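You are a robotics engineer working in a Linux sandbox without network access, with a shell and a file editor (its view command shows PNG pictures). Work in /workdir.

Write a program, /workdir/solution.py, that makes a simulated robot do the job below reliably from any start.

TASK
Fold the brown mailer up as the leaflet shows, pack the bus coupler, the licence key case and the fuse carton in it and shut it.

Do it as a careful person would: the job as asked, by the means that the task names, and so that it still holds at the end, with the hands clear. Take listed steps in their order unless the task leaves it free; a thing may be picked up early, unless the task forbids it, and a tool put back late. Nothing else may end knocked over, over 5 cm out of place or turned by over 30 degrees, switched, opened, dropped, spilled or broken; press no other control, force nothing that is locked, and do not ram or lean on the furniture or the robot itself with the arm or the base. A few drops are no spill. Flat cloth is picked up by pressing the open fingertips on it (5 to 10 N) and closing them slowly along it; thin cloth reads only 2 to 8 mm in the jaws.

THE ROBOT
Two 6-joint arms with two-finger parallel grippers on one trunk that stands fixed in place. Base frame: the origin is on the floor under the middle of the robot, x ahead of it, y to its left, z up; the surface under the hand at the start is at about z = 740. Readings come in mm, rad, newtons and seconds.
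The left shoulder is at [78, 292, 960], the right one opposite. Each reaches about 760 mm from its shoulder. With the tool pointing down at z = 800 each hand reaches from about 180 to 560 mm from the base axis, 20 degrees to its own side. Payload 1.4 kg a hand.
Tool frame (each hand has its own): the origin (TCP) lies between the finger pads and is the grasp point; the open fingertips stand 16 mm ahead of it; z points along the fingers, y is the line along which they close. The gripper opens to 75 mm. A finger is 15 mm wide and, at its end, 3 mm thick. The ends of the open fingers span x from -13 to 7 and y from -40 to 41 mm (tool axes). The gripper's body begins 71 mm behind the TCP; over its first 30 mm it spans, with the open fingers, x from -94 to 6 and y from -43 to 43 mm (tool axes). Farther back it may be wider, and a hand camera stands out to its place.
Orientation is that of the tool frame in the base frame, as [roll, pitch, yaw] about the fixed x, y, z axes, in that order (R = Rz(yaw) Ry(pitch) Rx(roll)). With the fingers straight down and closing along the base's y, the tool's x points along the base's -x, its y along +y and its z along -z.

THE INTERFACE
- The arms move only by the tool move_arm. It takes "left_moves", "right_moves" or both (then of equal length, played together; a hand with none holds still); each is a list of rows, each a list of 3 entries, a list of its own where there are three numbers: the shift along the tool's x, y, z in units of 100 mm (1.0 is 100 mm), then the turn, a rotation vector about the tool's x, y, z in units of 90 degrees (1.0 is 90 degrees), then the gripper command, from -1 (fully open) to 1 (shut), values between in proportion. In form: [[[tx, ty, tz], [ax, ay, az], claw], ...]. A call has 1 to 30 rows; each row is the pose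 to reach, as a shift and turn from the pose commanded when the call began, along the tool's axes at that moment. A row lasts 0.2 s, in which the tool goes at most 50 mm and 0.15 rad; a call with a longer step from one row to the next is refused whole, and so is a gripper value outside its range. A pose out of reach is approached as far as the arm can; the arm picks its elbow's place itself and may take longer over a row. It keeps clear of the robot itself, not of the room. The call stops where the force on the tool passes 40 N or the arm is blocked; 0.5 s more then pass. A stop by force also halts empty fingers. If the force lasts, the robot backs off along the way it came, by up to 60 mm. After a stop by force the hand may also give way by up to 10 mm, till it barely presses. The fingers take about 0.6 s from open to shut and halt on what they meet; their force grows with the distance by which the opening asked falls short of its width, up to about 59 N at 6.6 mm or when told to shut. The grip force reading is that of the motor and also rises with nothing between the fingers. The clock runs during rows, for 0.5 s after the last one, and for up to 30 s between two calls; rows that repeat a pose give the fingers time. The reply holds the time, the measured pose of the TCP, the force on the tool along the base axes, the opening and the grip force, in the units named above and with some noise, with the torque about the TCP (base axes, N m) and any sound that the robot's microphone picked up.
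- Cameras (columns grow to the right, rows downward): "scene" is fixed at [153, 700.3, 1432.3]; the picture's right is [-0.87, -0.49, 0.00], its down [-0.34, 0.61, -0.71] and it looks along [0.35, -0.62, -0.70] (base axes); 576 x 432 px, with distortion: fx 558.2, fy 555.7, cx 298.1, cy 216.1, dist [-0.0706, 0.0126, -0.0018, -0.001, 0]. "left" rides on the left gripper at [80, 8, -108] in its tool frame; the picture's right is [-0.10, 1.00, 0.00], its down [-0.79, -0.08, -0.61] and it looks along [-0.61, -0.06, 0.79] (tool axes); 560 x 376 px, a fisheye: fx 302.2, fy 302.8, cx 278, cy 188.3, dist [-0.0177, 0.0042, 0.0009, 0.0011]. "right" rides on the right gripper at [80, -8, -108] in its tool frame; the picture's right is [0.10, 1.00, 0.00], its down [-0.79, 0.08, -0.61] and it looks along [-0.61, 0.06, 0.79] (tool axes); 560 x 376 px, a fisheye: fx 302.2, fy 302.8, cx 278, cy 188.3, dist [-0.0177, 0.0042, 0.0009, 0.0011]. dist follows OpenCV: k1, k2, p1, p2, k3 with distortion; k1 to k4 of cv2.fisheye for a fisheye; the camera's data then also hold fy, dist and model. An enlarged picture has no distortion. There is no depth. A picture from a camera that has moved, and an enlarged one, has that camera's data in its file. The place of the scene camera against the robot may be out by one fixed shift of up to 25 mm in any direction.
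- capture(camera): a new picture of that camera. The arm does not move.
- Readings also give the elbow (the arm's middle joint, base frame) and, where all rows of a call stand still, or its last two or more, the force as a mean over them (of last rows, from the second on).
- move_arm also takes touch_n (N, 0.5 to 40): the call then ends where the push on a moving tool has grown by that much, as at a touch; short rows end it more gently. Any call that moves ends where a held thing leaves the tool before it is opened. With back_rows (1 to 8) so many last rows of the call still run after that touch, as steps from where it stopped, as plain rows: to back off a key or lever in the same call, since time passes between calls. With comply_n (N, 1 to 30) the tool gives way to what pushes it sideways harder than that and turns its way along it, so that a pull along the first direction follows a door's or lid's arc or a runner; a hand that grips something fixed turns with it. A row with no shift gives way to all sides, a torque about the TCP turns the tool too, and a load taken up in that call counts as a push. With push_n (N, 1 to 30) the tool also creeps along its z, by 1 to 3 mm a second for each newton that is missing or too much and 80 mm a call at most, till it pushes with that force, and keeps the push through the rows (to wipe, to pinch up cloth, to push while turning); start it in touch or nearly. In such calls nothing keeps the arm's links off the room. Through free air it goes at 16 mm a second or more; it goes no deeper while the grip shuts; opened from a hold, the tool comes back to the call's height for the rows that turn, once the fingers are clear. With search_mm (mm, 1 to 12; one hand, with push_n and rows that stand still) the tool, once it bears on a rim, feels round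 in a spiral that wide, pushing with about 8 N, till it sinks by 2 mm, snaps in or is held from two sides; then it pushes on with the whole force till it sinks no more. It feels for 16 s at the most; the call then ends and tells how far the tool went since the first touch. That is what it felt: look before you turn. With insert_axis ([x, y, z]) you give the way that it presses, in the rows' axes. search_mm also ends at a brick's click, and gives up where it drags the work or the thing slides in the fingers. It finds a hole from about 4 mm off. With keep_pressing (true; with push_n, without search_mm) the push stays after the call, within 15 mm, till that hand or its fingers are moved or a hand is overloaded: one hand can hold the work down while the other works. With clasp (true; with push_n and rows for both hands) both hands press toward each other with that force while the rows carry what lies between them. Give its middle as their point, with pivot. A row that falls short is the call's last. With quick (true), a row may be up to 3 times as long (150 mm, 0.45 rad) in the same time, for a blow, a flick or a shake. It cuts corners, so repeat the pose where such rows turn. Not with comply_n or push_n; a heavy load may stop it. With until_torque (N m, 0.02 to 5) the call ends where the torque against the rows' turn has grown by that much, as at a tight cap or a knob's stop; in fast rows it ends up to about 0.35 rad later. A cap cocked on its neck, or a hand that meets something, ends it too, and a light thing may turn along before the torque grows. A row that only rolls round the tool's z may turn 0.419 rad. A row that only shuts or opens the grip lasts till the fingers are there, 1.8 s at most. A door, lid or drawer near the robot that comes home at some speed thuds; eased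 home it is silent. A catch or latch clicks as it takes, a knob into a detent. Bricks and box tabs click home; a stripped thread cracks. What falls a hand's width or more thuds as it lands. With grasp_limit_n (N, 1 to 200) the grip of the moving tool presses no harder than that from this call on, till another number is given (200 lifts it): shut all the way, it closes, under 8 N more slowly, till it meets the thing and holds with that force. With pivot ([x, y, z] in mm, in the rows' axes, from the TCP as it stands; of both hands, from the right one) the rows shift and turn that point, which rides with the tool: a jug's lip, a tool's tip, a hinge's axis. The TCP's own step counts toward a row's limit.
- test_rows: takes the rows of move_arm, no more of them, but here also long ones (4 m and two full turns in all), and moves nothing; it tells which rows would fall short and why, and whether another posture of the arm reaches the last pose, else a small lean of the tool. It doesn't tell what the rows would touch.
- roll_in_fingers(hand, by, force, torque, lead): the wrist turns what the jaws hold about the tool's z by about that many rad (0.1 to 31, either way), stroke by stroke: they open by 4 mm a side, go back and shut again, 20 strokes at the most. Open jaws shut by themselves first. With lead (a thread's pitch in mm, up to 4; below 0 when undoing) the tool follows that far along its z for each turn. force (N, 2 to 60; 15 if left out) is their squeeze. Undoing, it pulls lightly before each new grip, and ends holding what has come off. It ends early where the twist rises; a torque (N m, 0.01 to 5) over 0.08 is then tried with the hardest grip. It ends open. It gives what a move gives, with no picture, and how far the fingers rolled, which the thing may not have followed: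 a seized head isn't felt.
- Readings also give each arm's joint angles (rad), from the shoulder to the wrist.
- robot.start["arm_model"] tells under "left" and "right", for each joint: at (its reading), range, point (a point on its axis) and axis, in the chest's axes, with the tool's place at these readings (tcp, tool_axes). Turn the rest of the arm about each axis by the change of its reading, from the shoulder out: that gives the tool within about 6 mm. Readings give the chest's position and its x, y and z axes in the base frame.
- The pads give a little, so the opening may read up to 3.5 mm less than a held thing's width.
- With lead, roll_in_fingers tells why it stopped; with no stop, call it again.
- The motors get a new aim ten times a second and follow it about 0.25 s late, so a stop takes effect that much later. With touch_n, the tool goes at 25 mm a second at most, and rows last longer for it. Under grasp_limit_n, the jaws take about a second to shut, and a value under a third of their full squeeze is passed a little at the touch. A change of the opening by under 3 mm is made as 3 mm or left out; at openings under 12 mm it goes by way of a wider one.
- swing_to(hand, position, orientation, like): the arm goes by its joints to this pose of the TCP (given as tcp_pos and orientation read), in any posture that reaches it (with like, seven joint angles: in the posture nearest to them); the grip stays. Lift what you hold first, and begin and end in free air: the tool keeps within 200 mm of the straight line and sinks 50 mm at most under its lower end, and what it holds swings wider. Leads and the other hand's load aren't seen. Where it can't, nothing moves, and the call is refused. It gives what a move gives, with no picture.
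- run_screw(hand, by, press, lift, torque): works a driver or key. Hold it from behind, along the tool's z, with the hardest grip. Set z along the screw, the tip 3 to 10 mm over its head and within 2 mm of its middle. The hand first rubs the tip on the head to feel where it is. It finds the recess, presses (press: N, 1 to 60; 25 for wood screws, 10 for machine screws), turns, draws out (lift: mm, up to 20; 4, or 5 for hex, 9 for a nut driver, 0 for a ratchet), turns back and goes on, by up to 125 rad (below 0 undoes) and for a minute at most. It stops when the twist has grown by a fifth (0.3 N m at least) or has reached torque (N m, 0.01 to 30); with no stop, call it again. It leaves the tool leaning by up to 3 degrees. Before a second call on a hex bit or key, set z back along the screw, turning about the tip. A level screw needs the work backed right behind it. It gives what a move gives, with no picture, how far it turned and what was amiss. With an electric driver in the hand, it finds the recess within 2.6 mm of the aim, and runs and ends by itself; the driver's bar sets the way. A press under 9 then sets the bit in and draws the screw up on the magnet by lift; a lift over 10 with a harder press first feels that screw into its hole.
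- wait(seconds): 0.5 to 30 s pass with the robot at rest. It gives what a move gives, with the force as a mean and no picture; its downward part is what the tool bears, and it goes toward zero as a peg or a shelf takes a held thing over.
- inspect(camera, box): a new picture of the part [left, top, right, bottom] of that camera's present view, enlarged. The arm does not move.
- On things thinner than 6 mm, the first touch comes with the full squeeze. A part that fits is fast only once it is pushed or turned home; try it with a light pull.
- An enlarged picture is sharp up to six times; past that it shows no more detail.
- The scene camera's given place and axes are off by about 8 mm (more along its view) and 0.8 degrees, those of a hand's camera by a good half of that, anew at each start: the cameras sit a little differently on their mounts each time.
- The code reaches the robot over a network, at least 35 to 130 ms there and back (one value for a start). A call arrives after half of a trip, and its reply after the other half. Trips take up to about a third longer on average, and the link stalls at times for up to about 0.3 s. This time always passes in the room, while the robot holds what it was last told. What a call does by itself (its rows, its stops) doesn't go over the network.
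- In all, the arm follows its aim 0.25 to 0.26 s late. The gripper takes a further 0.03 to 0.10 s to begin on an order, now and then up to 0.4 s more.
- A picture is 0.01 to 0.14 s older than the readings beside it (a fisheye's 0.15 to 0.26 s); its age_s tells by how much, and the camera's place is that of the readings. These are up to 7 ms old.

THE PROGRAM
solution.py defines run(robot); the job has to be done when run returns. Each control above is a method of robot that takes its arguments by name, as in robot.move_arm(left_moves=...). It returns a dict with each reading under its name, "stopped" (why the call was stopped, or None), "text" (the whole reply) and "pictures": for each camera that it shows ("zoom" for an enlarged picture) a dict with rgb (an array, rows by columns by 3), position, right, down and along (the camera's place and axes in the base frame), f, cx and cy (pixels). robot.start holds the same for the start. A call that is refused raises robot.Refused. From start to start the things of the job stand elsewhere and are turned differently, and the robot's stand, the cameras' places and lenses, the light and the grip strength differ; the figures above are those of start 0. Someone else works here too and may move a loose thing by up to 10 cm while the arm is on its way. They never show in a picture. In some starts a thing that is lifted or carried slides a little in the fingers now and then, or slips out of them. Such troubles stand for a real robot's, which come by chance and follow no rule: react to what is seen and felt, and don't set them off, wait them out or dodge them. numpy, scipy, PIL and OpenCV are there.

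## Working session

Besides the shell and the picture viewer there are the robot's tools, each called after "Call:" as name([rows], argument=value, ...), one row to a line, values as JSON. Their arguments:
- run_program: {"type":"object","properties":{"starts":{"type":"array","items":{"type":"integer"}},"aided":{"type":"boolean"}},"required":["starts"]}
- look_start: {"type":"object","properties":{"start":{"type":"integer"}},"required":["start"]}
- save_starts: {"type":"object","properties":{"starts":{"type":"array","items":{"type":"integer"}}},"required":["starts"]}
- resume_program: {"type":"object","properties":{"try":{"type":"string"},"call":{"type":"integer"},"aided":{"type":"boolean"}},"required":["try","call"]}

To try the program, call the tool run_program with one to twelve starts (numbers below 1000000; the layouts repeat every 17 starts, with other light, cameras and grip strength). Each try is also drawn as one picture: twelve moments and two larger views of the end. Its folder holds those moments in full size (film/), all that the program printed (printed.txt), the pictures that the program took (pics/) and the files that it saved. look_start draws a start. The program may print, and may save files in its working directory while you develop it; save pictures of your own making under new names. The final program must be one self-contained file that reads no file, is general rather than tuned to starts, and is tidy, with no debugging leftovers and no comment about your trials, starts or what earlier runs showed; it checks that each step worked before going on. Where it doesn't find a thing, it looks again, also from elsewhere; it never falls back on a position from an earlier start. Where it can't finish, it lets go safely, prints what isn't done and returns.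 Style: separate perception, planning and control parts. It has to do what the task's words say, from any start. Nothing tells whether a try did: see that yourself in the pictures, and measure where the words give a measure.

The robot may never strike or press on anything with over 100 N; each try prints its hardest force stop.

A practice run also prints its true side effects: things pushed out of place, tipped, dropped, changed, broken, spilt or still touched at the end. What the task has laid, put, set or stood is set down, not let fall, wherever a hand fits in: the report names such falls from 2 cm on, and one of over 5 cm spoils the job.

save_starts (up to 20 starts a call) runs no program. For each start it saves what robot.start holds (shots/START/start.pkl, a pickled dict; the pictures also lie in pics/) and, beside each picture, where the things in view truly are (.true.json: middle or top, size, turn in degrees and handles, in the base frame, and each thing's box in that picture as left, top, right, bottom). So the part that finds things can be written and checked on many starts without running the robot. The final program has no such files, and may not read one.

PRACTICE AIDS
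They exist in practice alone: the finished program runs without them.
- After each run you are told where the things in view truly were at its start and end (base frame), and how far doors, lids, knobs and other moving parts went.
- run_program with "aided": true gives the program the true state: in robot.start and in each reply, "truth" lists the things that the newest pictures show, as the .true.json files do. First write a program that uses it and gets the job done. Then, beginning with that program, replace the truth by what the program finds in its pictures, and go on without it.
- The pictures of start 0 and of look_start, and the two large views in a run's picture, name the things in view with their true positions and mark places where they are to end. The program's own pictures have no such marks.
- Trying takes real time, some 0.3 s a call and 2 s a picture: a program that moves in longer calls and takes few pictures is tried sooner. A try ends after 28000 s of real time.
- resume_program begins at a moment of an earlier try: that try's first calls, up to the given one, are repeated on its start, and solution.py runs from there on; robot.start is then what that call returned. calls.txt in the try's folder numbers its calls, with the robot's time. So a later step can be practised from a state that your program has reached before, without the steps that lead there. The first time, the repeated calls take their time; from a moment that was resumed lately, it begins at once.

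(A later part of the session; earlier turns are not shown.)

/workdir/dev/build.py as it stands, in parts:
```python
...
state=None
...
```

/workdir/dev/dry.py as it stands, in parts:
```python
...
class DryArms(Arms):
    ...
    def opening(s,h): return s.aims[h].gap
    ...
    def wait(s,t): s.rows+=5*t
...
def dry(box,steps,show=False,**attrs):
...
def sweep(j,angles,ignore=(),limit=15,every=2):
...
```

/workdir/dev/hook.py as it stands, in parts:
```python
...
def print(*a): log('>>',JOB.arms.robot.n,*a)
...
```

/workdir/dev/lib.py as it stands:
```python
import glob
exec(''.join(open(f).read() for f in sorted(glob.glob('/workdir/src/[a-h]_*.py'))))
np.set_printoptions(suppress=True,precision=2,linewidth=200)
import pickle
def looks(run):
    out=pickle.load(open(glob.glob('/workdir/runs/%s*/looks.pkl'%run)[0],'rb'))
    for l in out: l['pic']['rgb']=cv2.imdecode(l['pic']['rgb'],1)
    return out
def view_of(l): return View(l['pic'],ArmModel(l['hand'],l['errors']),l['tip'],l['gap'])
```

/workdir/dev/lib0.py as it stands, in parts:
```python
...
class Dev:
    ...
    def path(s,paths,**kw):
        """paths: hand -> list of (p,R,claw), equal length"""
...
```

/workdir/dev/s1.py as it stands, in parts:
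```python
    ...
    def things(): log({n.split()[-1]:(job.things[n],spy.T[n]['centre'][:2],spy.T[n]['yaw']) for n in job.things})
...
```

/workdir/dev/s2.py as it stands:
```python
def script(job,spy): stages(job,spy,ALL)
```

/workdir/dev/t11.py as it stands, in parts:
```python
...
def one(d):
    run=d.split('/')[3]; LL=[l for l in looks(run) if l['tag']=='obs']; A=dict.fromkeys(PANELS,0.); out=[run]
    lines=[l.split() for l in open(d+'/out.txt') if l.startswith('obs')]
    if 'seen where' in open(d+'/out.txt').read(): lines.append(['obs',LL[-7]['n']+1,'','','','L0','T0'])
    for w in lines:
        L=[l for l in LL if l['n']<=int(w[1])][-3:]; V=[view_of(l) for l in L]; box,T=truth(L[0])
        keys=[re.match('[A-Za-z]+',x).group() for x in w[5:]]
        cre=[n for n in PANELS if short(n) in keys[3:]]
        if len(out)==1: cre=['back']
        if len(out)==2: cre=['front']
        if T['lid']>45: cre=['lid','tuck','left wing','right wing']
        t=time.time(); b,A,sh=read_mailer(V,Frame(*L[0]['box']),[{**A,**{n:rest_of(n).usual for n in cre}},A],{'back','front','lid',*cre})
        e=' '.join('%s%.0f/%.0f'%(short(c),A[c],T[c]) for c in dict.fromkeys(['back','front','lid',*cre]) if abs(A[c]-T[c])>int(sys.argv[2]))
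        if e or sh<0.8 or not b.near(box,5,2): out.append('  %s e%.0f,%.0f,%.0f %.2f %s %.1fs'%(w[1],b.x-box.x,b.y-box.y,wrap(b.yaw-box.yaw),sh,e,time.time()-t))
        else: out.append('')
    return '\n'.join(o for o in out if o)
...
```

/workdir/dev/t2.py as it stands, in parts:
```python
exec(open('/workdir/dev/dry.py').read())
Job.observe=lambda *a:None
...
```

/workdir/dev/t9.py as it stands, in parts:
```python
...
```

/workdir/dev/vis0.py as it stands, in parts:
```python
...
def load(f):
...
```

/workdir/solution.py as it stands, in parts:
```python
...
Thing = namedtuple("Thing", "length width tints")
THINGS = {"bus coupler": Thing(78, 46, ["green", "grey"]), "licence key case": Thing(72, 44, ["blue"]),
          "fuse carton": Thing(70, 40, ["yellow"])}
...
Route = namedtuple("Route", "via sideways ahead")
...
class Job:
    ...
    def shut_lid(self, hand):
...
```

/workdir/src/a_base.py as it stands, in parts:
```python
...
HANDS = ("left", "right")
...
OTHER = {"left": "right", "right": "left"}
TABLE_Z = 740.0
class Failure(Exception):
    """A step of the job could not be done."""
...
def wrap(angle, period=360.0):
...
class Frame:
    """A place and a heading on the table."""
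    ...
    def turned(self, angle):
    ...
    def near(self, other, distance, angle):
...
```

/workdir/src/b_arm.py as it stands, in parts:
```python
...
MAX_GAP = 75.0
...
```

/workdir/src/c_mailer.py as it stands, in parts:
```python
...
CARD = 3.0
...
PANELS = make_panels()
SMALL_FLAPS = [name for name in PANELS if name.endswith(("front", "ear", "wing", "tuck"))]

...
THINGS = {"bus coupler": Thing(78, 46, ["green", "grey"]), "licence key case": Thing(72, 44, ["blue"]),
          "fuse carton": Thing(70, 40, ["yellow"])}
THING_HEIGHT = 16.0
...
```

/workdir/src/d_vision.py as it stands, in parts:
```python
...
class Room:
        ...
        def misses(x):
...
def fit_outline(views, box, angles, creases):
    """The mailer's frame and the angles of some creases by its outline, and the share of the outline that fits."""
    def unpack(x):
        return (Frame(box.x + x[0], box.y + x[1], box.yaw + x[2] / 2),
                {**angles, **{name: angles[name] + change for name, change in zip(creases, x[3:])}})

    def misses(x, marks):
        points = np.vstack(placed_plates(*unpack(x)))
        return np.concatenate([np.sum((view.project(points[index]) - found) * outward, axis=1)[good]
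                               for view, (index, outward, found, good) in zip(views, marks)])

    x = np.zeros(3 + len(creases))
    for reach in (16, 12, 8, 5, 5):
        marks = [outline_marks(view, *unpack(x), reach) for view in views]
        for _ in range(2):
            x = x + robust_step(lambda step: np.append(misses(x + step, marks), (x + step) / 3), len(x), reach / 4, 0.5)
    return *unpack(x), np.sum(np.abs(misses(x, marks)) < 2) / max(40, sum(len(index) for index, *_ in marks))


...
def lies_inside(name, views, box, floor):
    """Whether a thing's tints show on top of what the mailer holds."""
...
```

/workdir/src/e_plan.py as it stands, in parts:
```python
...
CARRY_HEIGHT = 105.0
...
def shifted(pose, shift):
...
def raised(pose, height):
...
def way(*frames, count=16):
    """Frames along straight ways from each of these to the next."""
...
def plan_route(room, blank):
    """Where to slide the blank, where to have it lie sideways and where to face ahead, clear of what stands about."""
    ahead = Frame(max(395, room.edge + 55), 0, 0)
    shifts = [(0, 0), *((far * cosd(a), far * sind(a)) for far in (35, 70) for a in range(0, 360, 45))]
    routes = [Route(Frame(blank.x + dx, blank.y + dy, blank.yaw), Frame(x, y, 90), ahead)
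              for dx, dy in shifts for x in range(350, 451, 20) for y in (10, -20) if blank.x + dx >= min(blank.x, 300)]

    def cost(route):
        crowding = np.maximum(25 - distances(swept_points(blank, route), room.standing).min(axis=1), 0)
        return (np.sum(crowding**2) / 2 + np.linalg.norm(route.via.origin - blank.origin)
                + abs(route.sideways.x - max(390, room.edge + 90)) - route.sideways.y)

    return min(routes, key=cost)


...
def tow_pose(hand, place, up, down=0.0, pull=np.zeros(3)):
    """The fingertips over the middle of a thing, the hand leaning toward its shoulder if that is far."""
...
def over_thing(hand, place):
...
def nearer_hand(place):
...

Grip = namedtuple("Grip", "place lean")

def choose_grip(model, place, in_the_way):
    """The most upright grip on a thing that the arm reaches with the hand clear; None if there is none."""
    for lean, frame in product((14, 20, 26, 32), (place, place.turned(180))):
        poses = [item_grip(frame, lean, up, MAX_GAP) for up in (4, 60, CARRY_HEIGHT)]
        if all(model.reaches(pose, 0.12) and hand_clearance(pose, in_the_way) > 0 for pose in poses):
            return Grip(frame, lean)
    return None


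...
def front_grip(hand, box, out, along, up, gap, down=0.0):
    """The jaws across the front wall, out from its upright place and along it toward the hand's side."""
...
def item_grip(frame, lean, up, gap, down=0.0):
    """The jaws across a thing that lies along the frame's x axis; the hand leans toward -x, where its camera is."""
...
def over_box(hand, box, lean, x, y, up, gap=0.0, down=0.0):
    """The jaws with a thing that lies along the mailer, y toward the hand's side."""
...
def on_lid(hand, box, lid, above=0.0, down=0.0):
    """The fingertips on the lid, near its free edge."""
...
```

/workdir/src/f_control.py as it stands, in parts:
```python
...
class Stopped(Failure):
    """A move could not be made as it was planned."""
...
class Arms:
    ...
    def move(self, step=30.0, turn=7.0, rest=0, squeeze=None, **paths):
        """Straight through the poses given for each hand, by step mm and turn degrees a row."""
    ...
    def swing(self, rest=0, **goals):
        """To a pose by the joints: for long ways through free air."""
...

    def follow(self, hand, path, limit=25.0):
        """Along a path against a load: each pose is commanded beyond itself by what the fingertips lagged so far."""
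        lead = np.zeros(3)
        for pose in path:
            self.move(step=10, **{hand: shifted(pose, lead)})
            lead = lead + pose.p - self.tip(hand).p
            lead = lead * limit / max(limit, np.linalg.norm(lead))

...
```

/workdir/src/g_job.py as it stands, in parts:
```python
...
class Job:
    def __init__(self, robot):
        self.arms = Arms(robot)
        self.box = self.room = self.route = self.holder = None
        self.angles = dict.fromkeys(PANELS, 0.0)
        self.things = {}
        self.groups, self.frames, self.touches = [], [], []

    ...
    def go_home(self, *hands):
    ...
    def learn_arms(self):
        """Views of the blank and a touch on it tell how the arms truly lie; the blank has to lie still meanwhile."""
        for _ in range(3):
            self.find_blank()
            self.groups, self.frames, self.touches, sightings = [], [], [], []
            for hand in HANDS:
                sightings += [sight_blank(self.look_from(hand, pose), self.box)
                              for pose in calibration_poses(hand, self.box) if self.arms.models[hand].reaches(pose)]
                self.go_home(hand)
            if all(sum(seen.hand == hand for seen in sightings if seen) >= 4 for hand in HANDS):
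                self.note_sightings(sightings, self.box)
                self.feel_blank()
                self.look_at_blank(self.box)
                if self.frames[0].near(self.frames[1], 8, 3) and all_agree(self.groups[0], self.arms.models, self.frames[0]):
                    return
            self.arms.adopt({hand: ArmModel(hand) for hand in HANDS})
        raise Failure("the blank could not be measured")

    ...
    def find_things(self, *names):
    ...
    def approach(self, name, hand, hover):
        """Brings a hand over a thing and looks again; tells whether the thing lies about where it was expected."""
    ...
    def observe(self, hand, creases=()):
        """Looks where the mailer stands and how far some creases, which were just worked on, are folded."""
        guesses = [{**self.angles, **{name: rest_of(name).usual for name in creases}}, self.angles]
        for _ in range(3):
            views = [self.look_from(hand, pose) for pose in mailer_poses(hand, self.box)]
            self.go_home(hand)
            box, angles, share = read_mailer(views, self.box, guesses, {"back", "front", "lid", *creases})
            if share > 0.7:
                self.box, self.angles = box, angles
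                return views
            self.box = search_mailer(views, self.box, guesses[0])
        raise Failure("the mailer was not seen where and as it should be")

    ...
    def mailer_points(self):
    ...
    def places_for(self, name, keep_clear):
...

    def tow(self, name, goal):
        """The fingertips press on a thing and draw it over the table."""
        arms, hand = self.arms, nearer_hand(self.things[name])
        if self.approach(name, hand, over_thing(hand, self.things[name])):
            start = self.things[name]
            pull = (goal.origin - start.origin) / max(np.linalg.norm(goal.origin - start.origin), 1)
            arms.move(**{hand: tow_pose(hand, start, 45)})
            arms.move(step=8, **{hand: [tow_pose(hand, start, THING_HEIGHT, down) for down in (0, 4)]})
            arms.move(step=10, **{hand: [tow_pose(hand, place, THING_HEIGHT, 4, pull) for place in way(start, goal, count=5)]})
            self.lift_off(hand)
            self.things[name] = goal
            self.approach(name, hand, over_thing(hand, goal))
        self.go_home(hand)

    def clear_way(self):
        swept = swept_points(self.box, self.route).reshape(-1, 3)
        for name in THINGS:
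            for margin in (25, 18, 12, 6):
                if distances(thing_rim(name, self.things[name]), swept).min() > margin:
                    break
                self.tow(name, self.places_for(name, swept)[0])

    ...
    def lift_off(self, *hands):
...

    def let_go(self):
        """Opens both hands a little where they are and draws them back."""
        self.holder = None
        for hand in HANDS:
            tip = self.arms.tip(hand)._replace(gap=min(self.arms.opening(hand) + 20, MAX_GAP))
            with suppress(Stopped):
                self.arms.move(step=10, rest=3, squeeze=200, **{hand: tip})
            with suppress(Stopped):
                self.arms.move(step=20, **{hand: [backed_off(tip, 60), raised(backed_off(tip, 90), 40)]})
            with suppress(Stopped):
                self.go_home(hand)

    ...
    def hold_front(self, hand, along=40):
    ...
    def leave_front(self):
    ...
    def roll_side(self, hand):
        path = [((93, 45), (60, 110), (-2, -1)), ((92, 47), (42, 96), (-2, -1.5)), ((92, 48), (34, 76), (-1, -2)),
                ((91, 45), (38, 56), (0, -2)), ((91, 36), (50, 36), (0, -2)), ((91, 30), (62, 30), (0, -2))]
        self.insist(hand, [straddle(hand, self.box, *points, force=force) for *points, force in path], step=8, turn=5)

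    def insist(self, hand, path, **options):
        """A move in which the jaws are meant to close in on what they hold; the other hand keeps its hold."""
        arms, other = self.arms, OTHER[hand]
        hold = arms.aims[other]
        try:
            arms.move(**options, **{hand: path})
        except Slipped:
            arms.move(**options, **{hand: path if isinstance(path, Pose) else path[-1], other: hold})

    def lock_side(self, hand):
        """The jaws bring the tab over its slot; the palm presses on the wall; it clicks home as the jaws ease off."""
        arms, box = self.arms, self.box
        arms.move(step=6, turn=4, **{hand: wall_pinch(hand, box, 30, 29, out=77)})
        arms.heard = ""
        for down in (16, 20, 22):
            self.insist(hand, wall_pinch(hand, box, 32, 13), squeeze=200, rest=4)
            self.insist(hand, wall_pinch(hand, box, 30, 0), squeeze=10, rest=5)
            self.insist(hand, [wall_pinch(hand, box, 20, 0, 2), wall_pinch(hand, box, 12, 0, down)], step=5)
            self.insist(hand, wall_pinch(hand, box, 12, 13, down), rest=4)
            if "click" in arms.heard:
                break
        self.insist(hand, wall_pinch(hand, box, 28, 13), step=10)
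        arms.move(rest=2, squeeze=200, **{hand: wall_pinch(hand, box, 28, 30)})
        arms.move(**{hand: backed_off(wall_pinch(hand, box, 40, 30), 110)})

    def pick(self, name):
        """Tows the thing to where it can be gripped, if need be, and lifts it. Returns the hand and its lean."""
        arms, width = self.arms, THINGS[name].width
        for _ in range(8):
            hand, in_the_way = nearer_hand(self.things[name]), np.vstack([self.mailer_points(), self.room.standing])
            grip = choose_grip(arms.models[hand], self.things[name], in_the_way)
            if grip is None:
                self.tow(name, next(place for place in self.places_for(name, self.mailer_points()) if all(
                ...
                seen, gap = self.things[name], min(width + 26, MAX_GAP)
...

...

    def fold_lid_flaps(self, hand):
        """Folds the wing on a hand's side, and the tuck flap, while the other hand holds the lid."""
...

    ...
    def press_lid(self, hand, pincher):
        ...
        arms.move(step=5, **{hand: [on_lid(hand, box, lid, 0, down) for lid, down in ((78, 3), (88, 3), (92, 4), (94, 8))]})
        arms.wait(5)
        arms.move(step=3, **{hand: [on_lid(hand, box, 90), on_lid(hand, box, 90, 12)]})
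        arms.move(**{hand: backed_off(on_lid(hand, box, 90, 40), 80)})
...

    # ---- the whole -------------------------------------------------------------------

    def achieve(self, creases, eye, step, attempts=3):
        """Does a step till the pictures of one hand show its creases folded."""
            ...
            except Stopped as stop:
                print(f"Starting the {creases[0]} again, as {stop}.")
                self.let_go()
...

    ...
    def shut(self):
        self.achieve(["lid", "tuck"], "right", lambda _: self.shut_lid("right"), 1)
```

View /workdir/tmp/a.png

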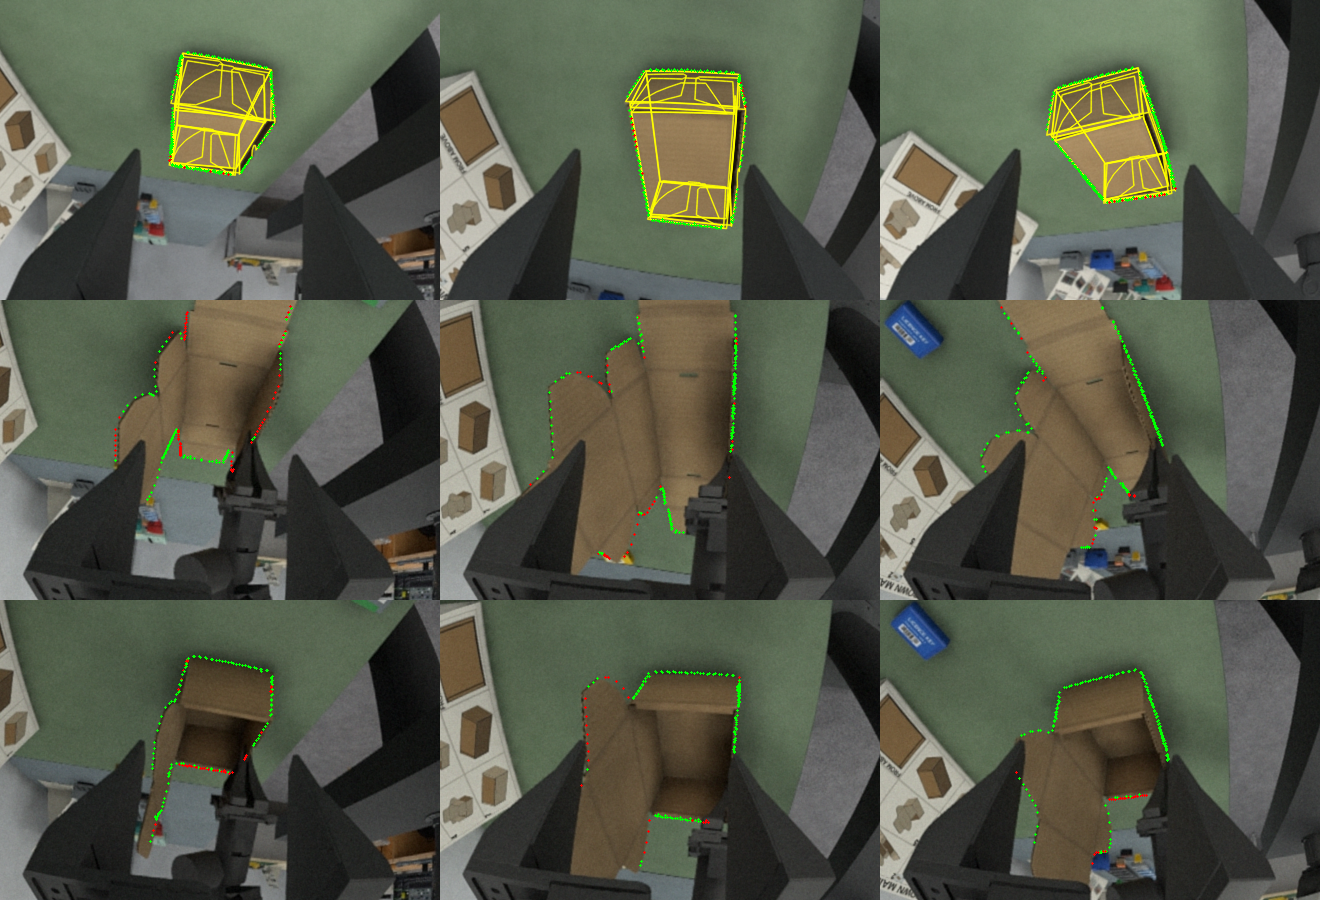

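```bash
cd /workdir; cat > dev/ed.py <<'E'
def sub(f,a,b,n=1):
    f='/workdir/src/'+{'a':'a_base','b':'b_arm','c':'c_mailer','d':'d_vision','e':'e_plan','f':'f_control','g':'g_job','h':'h_main'}[f]+'.py' if len(f)==1 else f
    s=open(f).read(); assert s.count(a)>=1,(f,a); assert n==0 or s.count(a)==n,(f,a,s.count(a)); open(f,'w').write(s.replace(a,b))
def redo(f,start,end,new):
    """replace from start up to (not including) end"""
    f='/workdir/src/'+{'a':'a_base','b':'b_arm','c':'c_mailer','d':'d_vision','e':'e_plan','f':'f_control','g':'g_job','h':'h_main'}[f]+'.py' if len(f)==1 else f
    s=open(f).read(); assert s.count(start)==1,(start,s.count(start)); a=s.index(start); b=s.index(end,a+1) if end else len(s); open(f,'w').write(s[:a]+new+s[b:])
E
python3 - <<'E'
exec(open('/workdir/dev/ed.py').read())
sub('d','np.sum(np.abs(misses(x, marks)) < 2)','np.sum(np.abs(misses(x, marks)) < 3)')
sub('g','''self.angles]
        for _ in range(3):
            views =''','''self.angles]
        if "lid" in creases:
            guesses.append(SHUT)
        for _ in range(3):
            views =''')
sub('g','if share > 0.7:','if share > 0.68:')
sub('c','''SMALL_FLAPS = [''','''SHUT = dict.fromkeys(PANELS, 90.0)
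SMALL_FLAPS = [''')
sub('e','Frame(max(395, room.edge + 55), 0, 0)','Frame(np.clip(room.edge + 68, 395, 410), 0, 0)')
# tow deeper
redo('g','    def tow(self','    def clear_way','''    def tow(self, name, goal):
        """The fingertips press on a thing and draw it over the table."""
        arms, hand, up = self.arms, nearer_hand(self.things[name]), THING_HEIGHT - 5
        if self.approach(name, hand, over_thing(hand, self.things[name])):
            start = self.things[name]
            pull = (goal.origin - start.origin) / max(np.linalg.norm(goal.origin - start.origin), 1)
            arms.move(**{hand: tow_pose(hand, start, 45)})
            arms.move(step=8, **{hand: [tow_pose(hand, start, THING_HEIGHT), tow_pose(hand, start, up, 3.5)]})
            arms.move(step=10, **{hand: [tow_pose(hand, place, up, 3.5, pull) for place in way(start, goal, count=5)]})
            self.lift_off(hand)
            self.things[name] = goal
            self.approach(name, hand, over_thing(hand, goal))
        self.go_home(hand)

''')
# insist into Arms
redo('g','    def insist(self','    def lock_side','')
sub('g','self.insist(','arms.insist(',0)
sub('g','        arms.insist(hand, [straddle','        self.arms.insist(hand, [straddle')
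sub('f','''    def follow(self''','''    def insist(self, hand, path, **options):
        """A move in which the jaws are meant to close in on what they hold; the other hand keeps its hold."""
        hold = self.aims[OTHER[hand]]
        try:
            self.move(**options, **{hand: path})
        except Slipped:
            self.move(**options, **{hand: path if isinstance(path, Pose) else path[-1], OTHER[hand]: hold})

    def follow(self''')
sub('f','self.move(step=10, **{hand: shifted(pose, lead)})','self.insist(hand, shifted(pose, lead), step=10)')
sub('g','for down in (16, 20, 22):','for down in (12, 15, 18, 21):')
# holding a thing
sub('g','self.box = self.room = self.route = self.holder = None','self.box = self.room = self.route = self.holder = self.load = None')
redo('g','    def let_go(self','        for hand in HANDS:','''    def let_go(self):
        """Sets down what is carried, opens both hands a little and draws them back."""
        load, self.holder, self.load = self.load, None, None
        if load and self.arms.opening(load.hand) > 30:
            with suppress(Stopped):
                self.put_back(load)
''')
redo('g','    def pick(self','    def fold_lid_flaps','''    def bring_in_reach(self, name):
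        """Tows a thing that can't be gripped where it lies to where it can. Returns the grip."""
        for _ in range(4):
            model = self.arms.models[nearer_hand(self.things[name])]
            in_the_way = np.vstack([self.mailer_points(), self.room.standing])
            grip = choose_grip(model, self.things[name], in_the_way)
            if grip:
                return grip
            places = self.places_for(name, self.mailer_points())
            self.tow(name, next((place for place in places if all(
                choose_grip(model, place.turned(turn), in_the_way) for turn in (0, -15, 15))), places[0]))
        raise Failure(f"the {name} could not be brought within reach")

    def pick(self, name):
        arms, width = self.arms, THINGS[name].width
        for _ in range(5):
            hand, place, lean = self.bring_in_reach(name)
            if not self.approach(name, hand, item_grip(place, lean, CARRY_HEIGHT, MAX_GAP)):
                continue
            seen, gap = self.things[name], min(width + 26, MAX_GAP)
            place = Frame(seen.x, seen.y, place.yaw + wrap(seen.yaw - place.yaw, 180))
            arms.move(**{hand: item_grip(place, lean, 55, gap)})
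            arms.follow(hand, [item_grip(place, lean, up, gap) for up in (36, 22, 4)], 12)
            arms.move(squeeze=25, rest=6, **{hand: arms.aims[hand]._replace(gap=0.0)})
            if abs(arms.opening(hand) - width) < 6:
                self.load = Grip(hand, place, lean)
                arms.move(step=20, **{hand: item_grip(place, lean, CARRY_HEIGHT, 0)})
                return
            arms.move(squeeze=200, rest=3, **{hand: arms.aims[hand]._replace(gap=MAX_GAP)})
            arms.move(**{hand: item_grip(place, lean, CARRY_HEIGHT, MAX_GAP)})
        raise Failure(f"the {name} could not be picked up")

    def put_in(self, name, floor):
        arms, gap, (hand, _, lean) = self.arms, THINGS[name].width + 7, self.load

        def at(*place):
            return over_box(hand, self.box, lean, *place)

        arms.swing(**{hand: at(-10, 250, CARRY_HEIGHT)})
        arms.move(**{hand: [at(-22, 160, CARRY_HEIGHT), at(-22, 0, CARRY_HEIGHT), at(-2, 0, 100)]})
        arms.move(step=15, **{hand: at(-2, 0, floor + 14)})
        arms.move(step=5, **{hand: at(-2, 0, floor + 4, 0, 3)})
        if arms.tip(hand).p[2] > arms.aims[hand].p[2] + 12:
            raise Stopped(f"the {name} came down on something")
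        self.load = None
        arms.move(rest=4, squeeze=200, **{hand: at(-2, 0, floor + 4, gap)})
        arms.move(step=20, **{hand: [at(-2, 0, 90, gap), at(-25, 0, CARRY_HEIGHT, gap)]})
        arms.move(**{hand: at(-30, 250, 130, gap)})

    def put_back(self, load):
        arms, (hand, place, lean) = self.arms, load
        tip = arms.tip(hand)._replace(gap=0.0)
        arms.move(step=15, **{hand: raised(tip, TABLE_Z + CARRY_HEIGHT + 20 - tip.p[2])})
        arms.move(**{hand: over_box(hand, self.box, lean, -30, 250, CARRY_HEIGHT + 10)})
        arms.swing(**{hand: item_grip(place, lean, CARRY_HEIGHT, 0)})
        arms.move(step=10, **{hand: [item_grip(place, lean, 14, 0), item_grip(place, lean, 4, 0, 2)]})

    def pack(self, name):
        floor = CARD + THING_HEIGHT * (len(THINGS) - len(self.things))
        for _ in range(4):
            hand = nearer_hand(self.things[name])
            try:
                if not self.box.near(self.route.ahead, 25, 10):
                    self.hold_front(OTHER[hand])
                self.leave_front()
                self.pick(name)
                self.put_in(name, floor)
            except Stopped as stop:
                print(f"Starting with the {name} again: {stop}")
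                self.let_go()
            if lies_inside(name, self.observe(hand), self.box, floor):
                del self.things[name]
                return
            self.find_things(name)
        raise Failure(f"the {name} could not be put in")

''')
sub('e','namedtuple("Grip", "place lean")','namedtuple("Grip", "hand place lean")')
sub('e','return Grip(frame, lean)','return Grip(model.hand, frame, lean)')
sub('g','''        arms.wait(5)
        arms.move(step=3, **{hand: [on_lid(hand, box, 90)''','''        self.square_front(pincher)
        arms.move(step=3, **{hand: [on_lid(hand, box, 90)''')
sub('g','''    # ---- the whole ---''','''    def square_front(self, hand):
        """The tuck flap pushes the front wall outward as it goes in; the fingertips push it back."""
        before = front_grip(hand, self.box, 24, 30, 56, 0)
        against = front_grip(hand, self.box, 6, 30, 56, 0)._replace(force=3 * self.box.R[:, 0])
        self.arms.swing(**{hand: front_grip(hand, self.box, 30, 130, 130, 0)})
        self.arms.move(**{hand: [raised(before, 40), before]})
        self.arms.move(step=6, rest=8, **{hand: against})
        self.arms.move(step=6, **{hand: before})
        self.arms.move(**{hand: [raised(before, 40), front_grip(hand, self.box, 30, 130, 130, 0)]})

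    # ---- the whole ---''')
sub('g','self.achieve(["lid", "tuck"], "right"','self.achieve(["lid", "tuck", "left wing", "right wing"], "right"')
sub('g','print(f"Starting the {creases[0]} again, as {stop}.")','print(f"Starting the {creases[0]} fold again: {stop}")')
open('/workdir/src/h_main.py','w').write('''

STAGES = {
    "finding the blank and making room for it": Job.make_room,
    "raising the back and the front wall": Job.raise_ends,
    "turning the ears in": Job.turn_in_ears,
    "rolling the side walls over": Job.roll_sides,
    "packing the things": Job.pack_things,
    "folding the wings and the tuck flap": Job.fold_flaps,
    "shutting the lid": Job.shut,
}


def run(robot):
    job = Job(robot)
    for done, stage in enumerate(STAGES.values()):
        try:
            stage(job)
        except Failure as failure:
            job.let_go()
            print(f"Gave up: {failure}. Not done: {'; '.join(list(STAGES)[done:])}.")
            return
    print("The mailer is folded, packed and shut.")
''')
sub('/workdir/dev/t11.py',"for n in cre}},A],","for n in cre}},A]+[SHUT]*('lid' in cre),")
E
cat dev/dry.py dev/clear.py | cut -c1-200; export OMP_NUM_THREADS=1; python3 dev/t11.py 079 11
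```

```text
# offline dry run of job steps: reach and (optionally) clearance
exec(open('/workdir/dev/lib.py').read()); exec(open('/workdir/dev/clear.py').read())
import pickle,inspect as _insp
class DryArms(Arms):
    def __init__(s):
        s.models={h:ArmModel(h) for h in HANDS}; s.aims={h:home_pose(h) for h in HANDS}
        s.sent={h:forward(h,s.models[h].joints_for(s.aims[h])[0]) for h in HANDS}; s.heard=''; s.rows=0; s.calls=0; s.log=[]; s.low={}
    def read_tip(s,h): return s.sent[h]
    def tip(s,h): return s.aims[h]._replace(force=np.zeros(3))
    def opening(s,h): return s.aims[h].gap
    def push(s,h): return s.aims[h].force
    def wait(s,t): s.rows+=5*t
    def _joints(s,h,pose):
        q,m=s.models[h].joints_for(pose); cam=pose.p+pose.R@vec(80,0,-124)
        if m<0.1 or (cam[0]<190 and cam[2]<960):
            fr=[f for f in _insp.stack() if f.function not in('_joints','_subdivide','move','swing','<genexpr>','<dictcomp>')][0]
            k=(fr.function,fr.lineno,h); s.low[k]=min(s.low.get(k,(9,999))[0],round(m,2)),min(s.low.get(k,(9,999))[1],int(cam[0]) if cam[2]<960 else 999)
        return q
    def _play(s,rows,rest,**o):
        n=max(map(len,rows.values()))+rest; s.rows+=n; s.calls+=1
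        fr=[f for f in _insp.stack() if f.function not in('_play','move','swing')][0]
        s.log.append((fr.function,fr.lineno,{h:s.aims[h] for h in HANDS},rows)); s.sent.update({h:p[-1][:2] for h,p in rows.items()})
def dry(box,steps,show=False,**attrs):
    j=object.__new__(Job); j.arms=DryArms(); j.box=box; j.__dict__.update(attrs)
    for st in steps: getattr(j,st)() if isinstance(st,str) else st(j)
    print(box,'%.0fs'%(j.arms.rows*.2+j.arms.calls*.6),j.arms.low); return j
def sweep(j,angles,ignore=(),limit=15,every=2):
    for fn,ln,aims,rows in j.arms.log:
        for h,path in rows.items():
            oth=rows.get(OTHER[h]); res=[clear(p,j.box,angles,ignore,tip=True,other=oth[min(i,len(oth)-1)] if oth else aims[OTHER[h]]) for i,p in list(enumerate(path))[::-every]]
            a=min(res,key=lambda r:float(r.split()[0])); b=min(res,key=lambda r:float(r.split('hands')[1].split()[0]))
            if float(a.split()[0])<limit or float(b.split('hands')[1].split()[0])<limit: print(' ',fn,ln,h[0],a.split('|')[0],'|',b.split('|')[1])
# offline clearance of the hand against the mailer model / other hand
from scipy.spatial import cKDTree
def hand_cloud(gap):
    P=[];tag=[]
    for up in list(range(0,30,3))+list(range(30,88,6)):
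        xs=np.interp(up,(0,46,69,87),(-6,-45,-94,-94)); th=np.interp(up,(0,26,69,87),(2,6,23.5,23.5))
        for x in np.linspace(xs,6,max(3,int((6-xs)/7))):
            for s in (1,-1):
                for y in (gap/2,gap/2+th): P.append((x,s*y,-up)); tag.append('tip' if up<12 else 'finger%d'%up)
    for up in range(87,185,8):
        for x in np.linspace(-94,6,12):
            for y in np.linspace(-43,43,11):
                if (abs(y)==43 or x in(-94,6) or up==87) and (up<120 or np.hypot(x+44,y)<60): P.append((x,y,-up)); tag.append('body')
    for x in (6,20,35,50,60,70,80,90,100):
        for y in (-22,0,22):
            for up in (108,124,145):
                if x>=60 or (up==124): P.append((x,y,-up)); tag.append('cam')
    return np.array(P,float),np.array(tag)
def world_cloud(pose):
    P,t=hand_cloud(pose.gap); return pose.p+P@pose.R.T,t
_pp={}
for n,pn in PANELS.items():
    o=np.array(pn.outline); g=np.stack(np.meshgrid(np.arange(o[:,0].min(),o[:,0].max(),2.5),np.arange(o[:,1].min(),o[:,1].max(),2.5)),-1).reshape(-1,2)+.01
    g=np.vstack([g[inside(pn.outline,g)],rim_points(pn.outline,2.5)[0]]); _pp[n]=np.column_stack([g,np.full(len(g),1.5)])
def box_cloud(frame,angles,ignore=()):
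    pl=fold(angles); N=[n for n in PANELS if not any(n.endswith(i) for i in ignore)]
    return frame.to_world(np.vstack([_pp[n]@pl[n][0].T+pl[n][1] for n in N])),np.concatenate([[n]*len(_pp[n]) for n in N])
def clear(pose,frame,angles,ignore=(),tip=False,other=None,hand=None):
    P,t=world_cloud(pose); B,n=box_cloud(frame,angles,ignore)
    k=np.ones(len(P),bool) if tip else t!='tip'
    d,i=cKDTree(B).query(P[k]); j=np.argmin(d); s='%4.0f %s-%s'%(d[j]-1.5,t[k][j],n[i[j]])
    s+=' table %.0f'%(P[t!='tip'][:,2].min()-TABLE_Z)
    if other is not None:
        Q,u=world_cloud(other); d,i=cKDTree(Q).query(P); j=np.argmin(d); s+=' | hands %.0f %s-%s'%(d[j],t[j],u[i[j]])
    if hand: s+=' | reach %.2f camx %.0f'%(ArmModel(hand).joints_for(pose)[1],(pose.p+pose.R@vec(80,0,-124))[0])
    return s
def both(**k): 
    o={}
    for n,v in k.items():
        n=n.replace('_',' ')
        if n in PANELS: o[n]=v
        else: o['left '+n]=o['right '+n]=v
    return o
def draw(fn,scenes,size=330):
    """scenes: list of (frame, angles, poses); three orthographic views each"""
    im=np.full((size*len(scenes),size*3,3),255,np.uint8)
    for r,(f,a,poses) in enumerate(scenes):
        L=[(f.to_local(box_cloud(f,a)[0]),(60,110,170))]+[(f.to_local(world_cloud(p)[0]),c) for p,c in zip(poses,[(200,0,0),(0,140,0)])]
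        for c,(i,j,o) in enumerate([(0,2,-120),(1,2,-120),(1,0,0)]):
            for P,col in L:
                u=((P[:,i])*.7+size/2).astype(int); v=(size/2-(P[:,j]+o)*.7).astype(int); k=(u>=0)&(u<size)&(v>=0)&(v<size)
                im[r*size+v[k],c*size+u[k]]=col
    cv2.imwrite(fn,im)
079_start1
  158 e-1,0,-0 0.97 L16/0 1.4s
079_start2
  460 e-2,-1,0 0.98 T100/88 lw35/89 rw74/90 2.2s
079_start3
079_start5
  297 e-1,-1,-0 0.96 ri99/87 1.5s
  510 e-1,-1,1 1.00 lw34/89 rw117/89 2.1s
079_start6
  465 e-3,-2,-1 1.00 lw32/89 rw117/89 2.1s
079_start7
  138 e-1,-0,0 0.97 L16/2 1.0s
  438 e-2,-2,-0 0.97 lw35/89 rw117/89 2.5s
```

```bash
cd /workdir; python3 - <<'E'
exec(open('/workdir/dev/ed.py').read())
sub('g','self.achieve(["lid", "tuck", "left wing", "right wing"], "right"','self.achieve(["lid", "tuck"], "right"')
sub('/workdir/dev/t11.py',"['lid','tuck','left wing','right wing']","['lid','tuck']")
E
cat > tmp/q.py <<'E'
exec(open('/workdir/dev/dry.py').read())
Job.observe=lambda *a:None
DryArms.opening=lambda s,h: max(s.aims[h].gap,2)
for x in (375,385,400,410):
    b=Frame(x,0,0)
    def put(j):
        j.load=Grip('right',Frame(400,-300,90),20); j.put_in('bus coupler',3)
    def back(j):
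        j.arms.swing(right=over_box('right',b,20,-2,0,40)); j.put_back(Grip('right',Frame(400,-300,90),20))
    j=dry(b,[lambda j:j.shut_lid('right')],holder=None,route=Route(b,b,b))
    if x==385:
        j.arms.log=[l for l in j.arms.log if l[0]=='square_front']; sweep(j,{**SHUT,'front':84},limit=25)
    j=dry(b,[put,back],holder=None,route=Route(b,b,b))
    if x==385: sweep(j,{**SHUT,'back':85,'lid':0,'tuck':0,'left wing':0,'right wing':0},limit=12)
E
python3 tmp/q.py | cut -c1-250; cat > dev/final.sh <<'E'
#!/bin/bash
cd /workdir; cat src/[a-h]_*.py > solution.py; python3 -m pyflakes solution.py 2>/dev/null; python3 -c "compile(open('solution.py').read(),'s','exec')"; awk 'length>120' solution.py | wc -l
E
chmod +x dev/final.sh; dev/final.sh
```

```text
(375.0, 0.0, 0.0 deg) 48s {}
(375.0, 0.0, 0.0 deg) 26s {}
(385.0, 0.0, 0.0 deg) 49s {}
  square_front 1790 r    8 finger18-front table 66  |  hands 62 finger72-body
  square_front 1791 r   -1 finger12-lid table 73  |  hands 60 finger72-body
  square_front 1792 r   -1 tip-lid table 71  |  hands 61 finger72-body
(385.0, 0.0, 0.0 deg) 26s {}
  put_in 1662 r   -0 tip-base table 11  |  hands 279 body-body
  put_in 1666 r    2 finger66-front table 20  |  hands 281 body-body
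  put_in 1667 r    8 finger54-front table 37  |  hands 247 body-body
  back 9 r    6 body-right wing table 79  |  hands 270 body-body
(400.0, 0.0, 0.0 deg) 49s {}
(400.0, 0.0, 0.0 deg) 26s {}
(410.0, 0.0, 0.0 deg) 49s {}
(410.0, 0.0, 0.0 deg) 26s {}
15
```

```bash
cd /workdir
cd dev; python3 build.py s2.py; (for i in $(seq 1 60); do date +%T; free -m | sed -n 2p; pgrep -c python; sleep 30; done > /workdir/tmp/mem.txt 2>&1 &)
```

```text
(no output)
```

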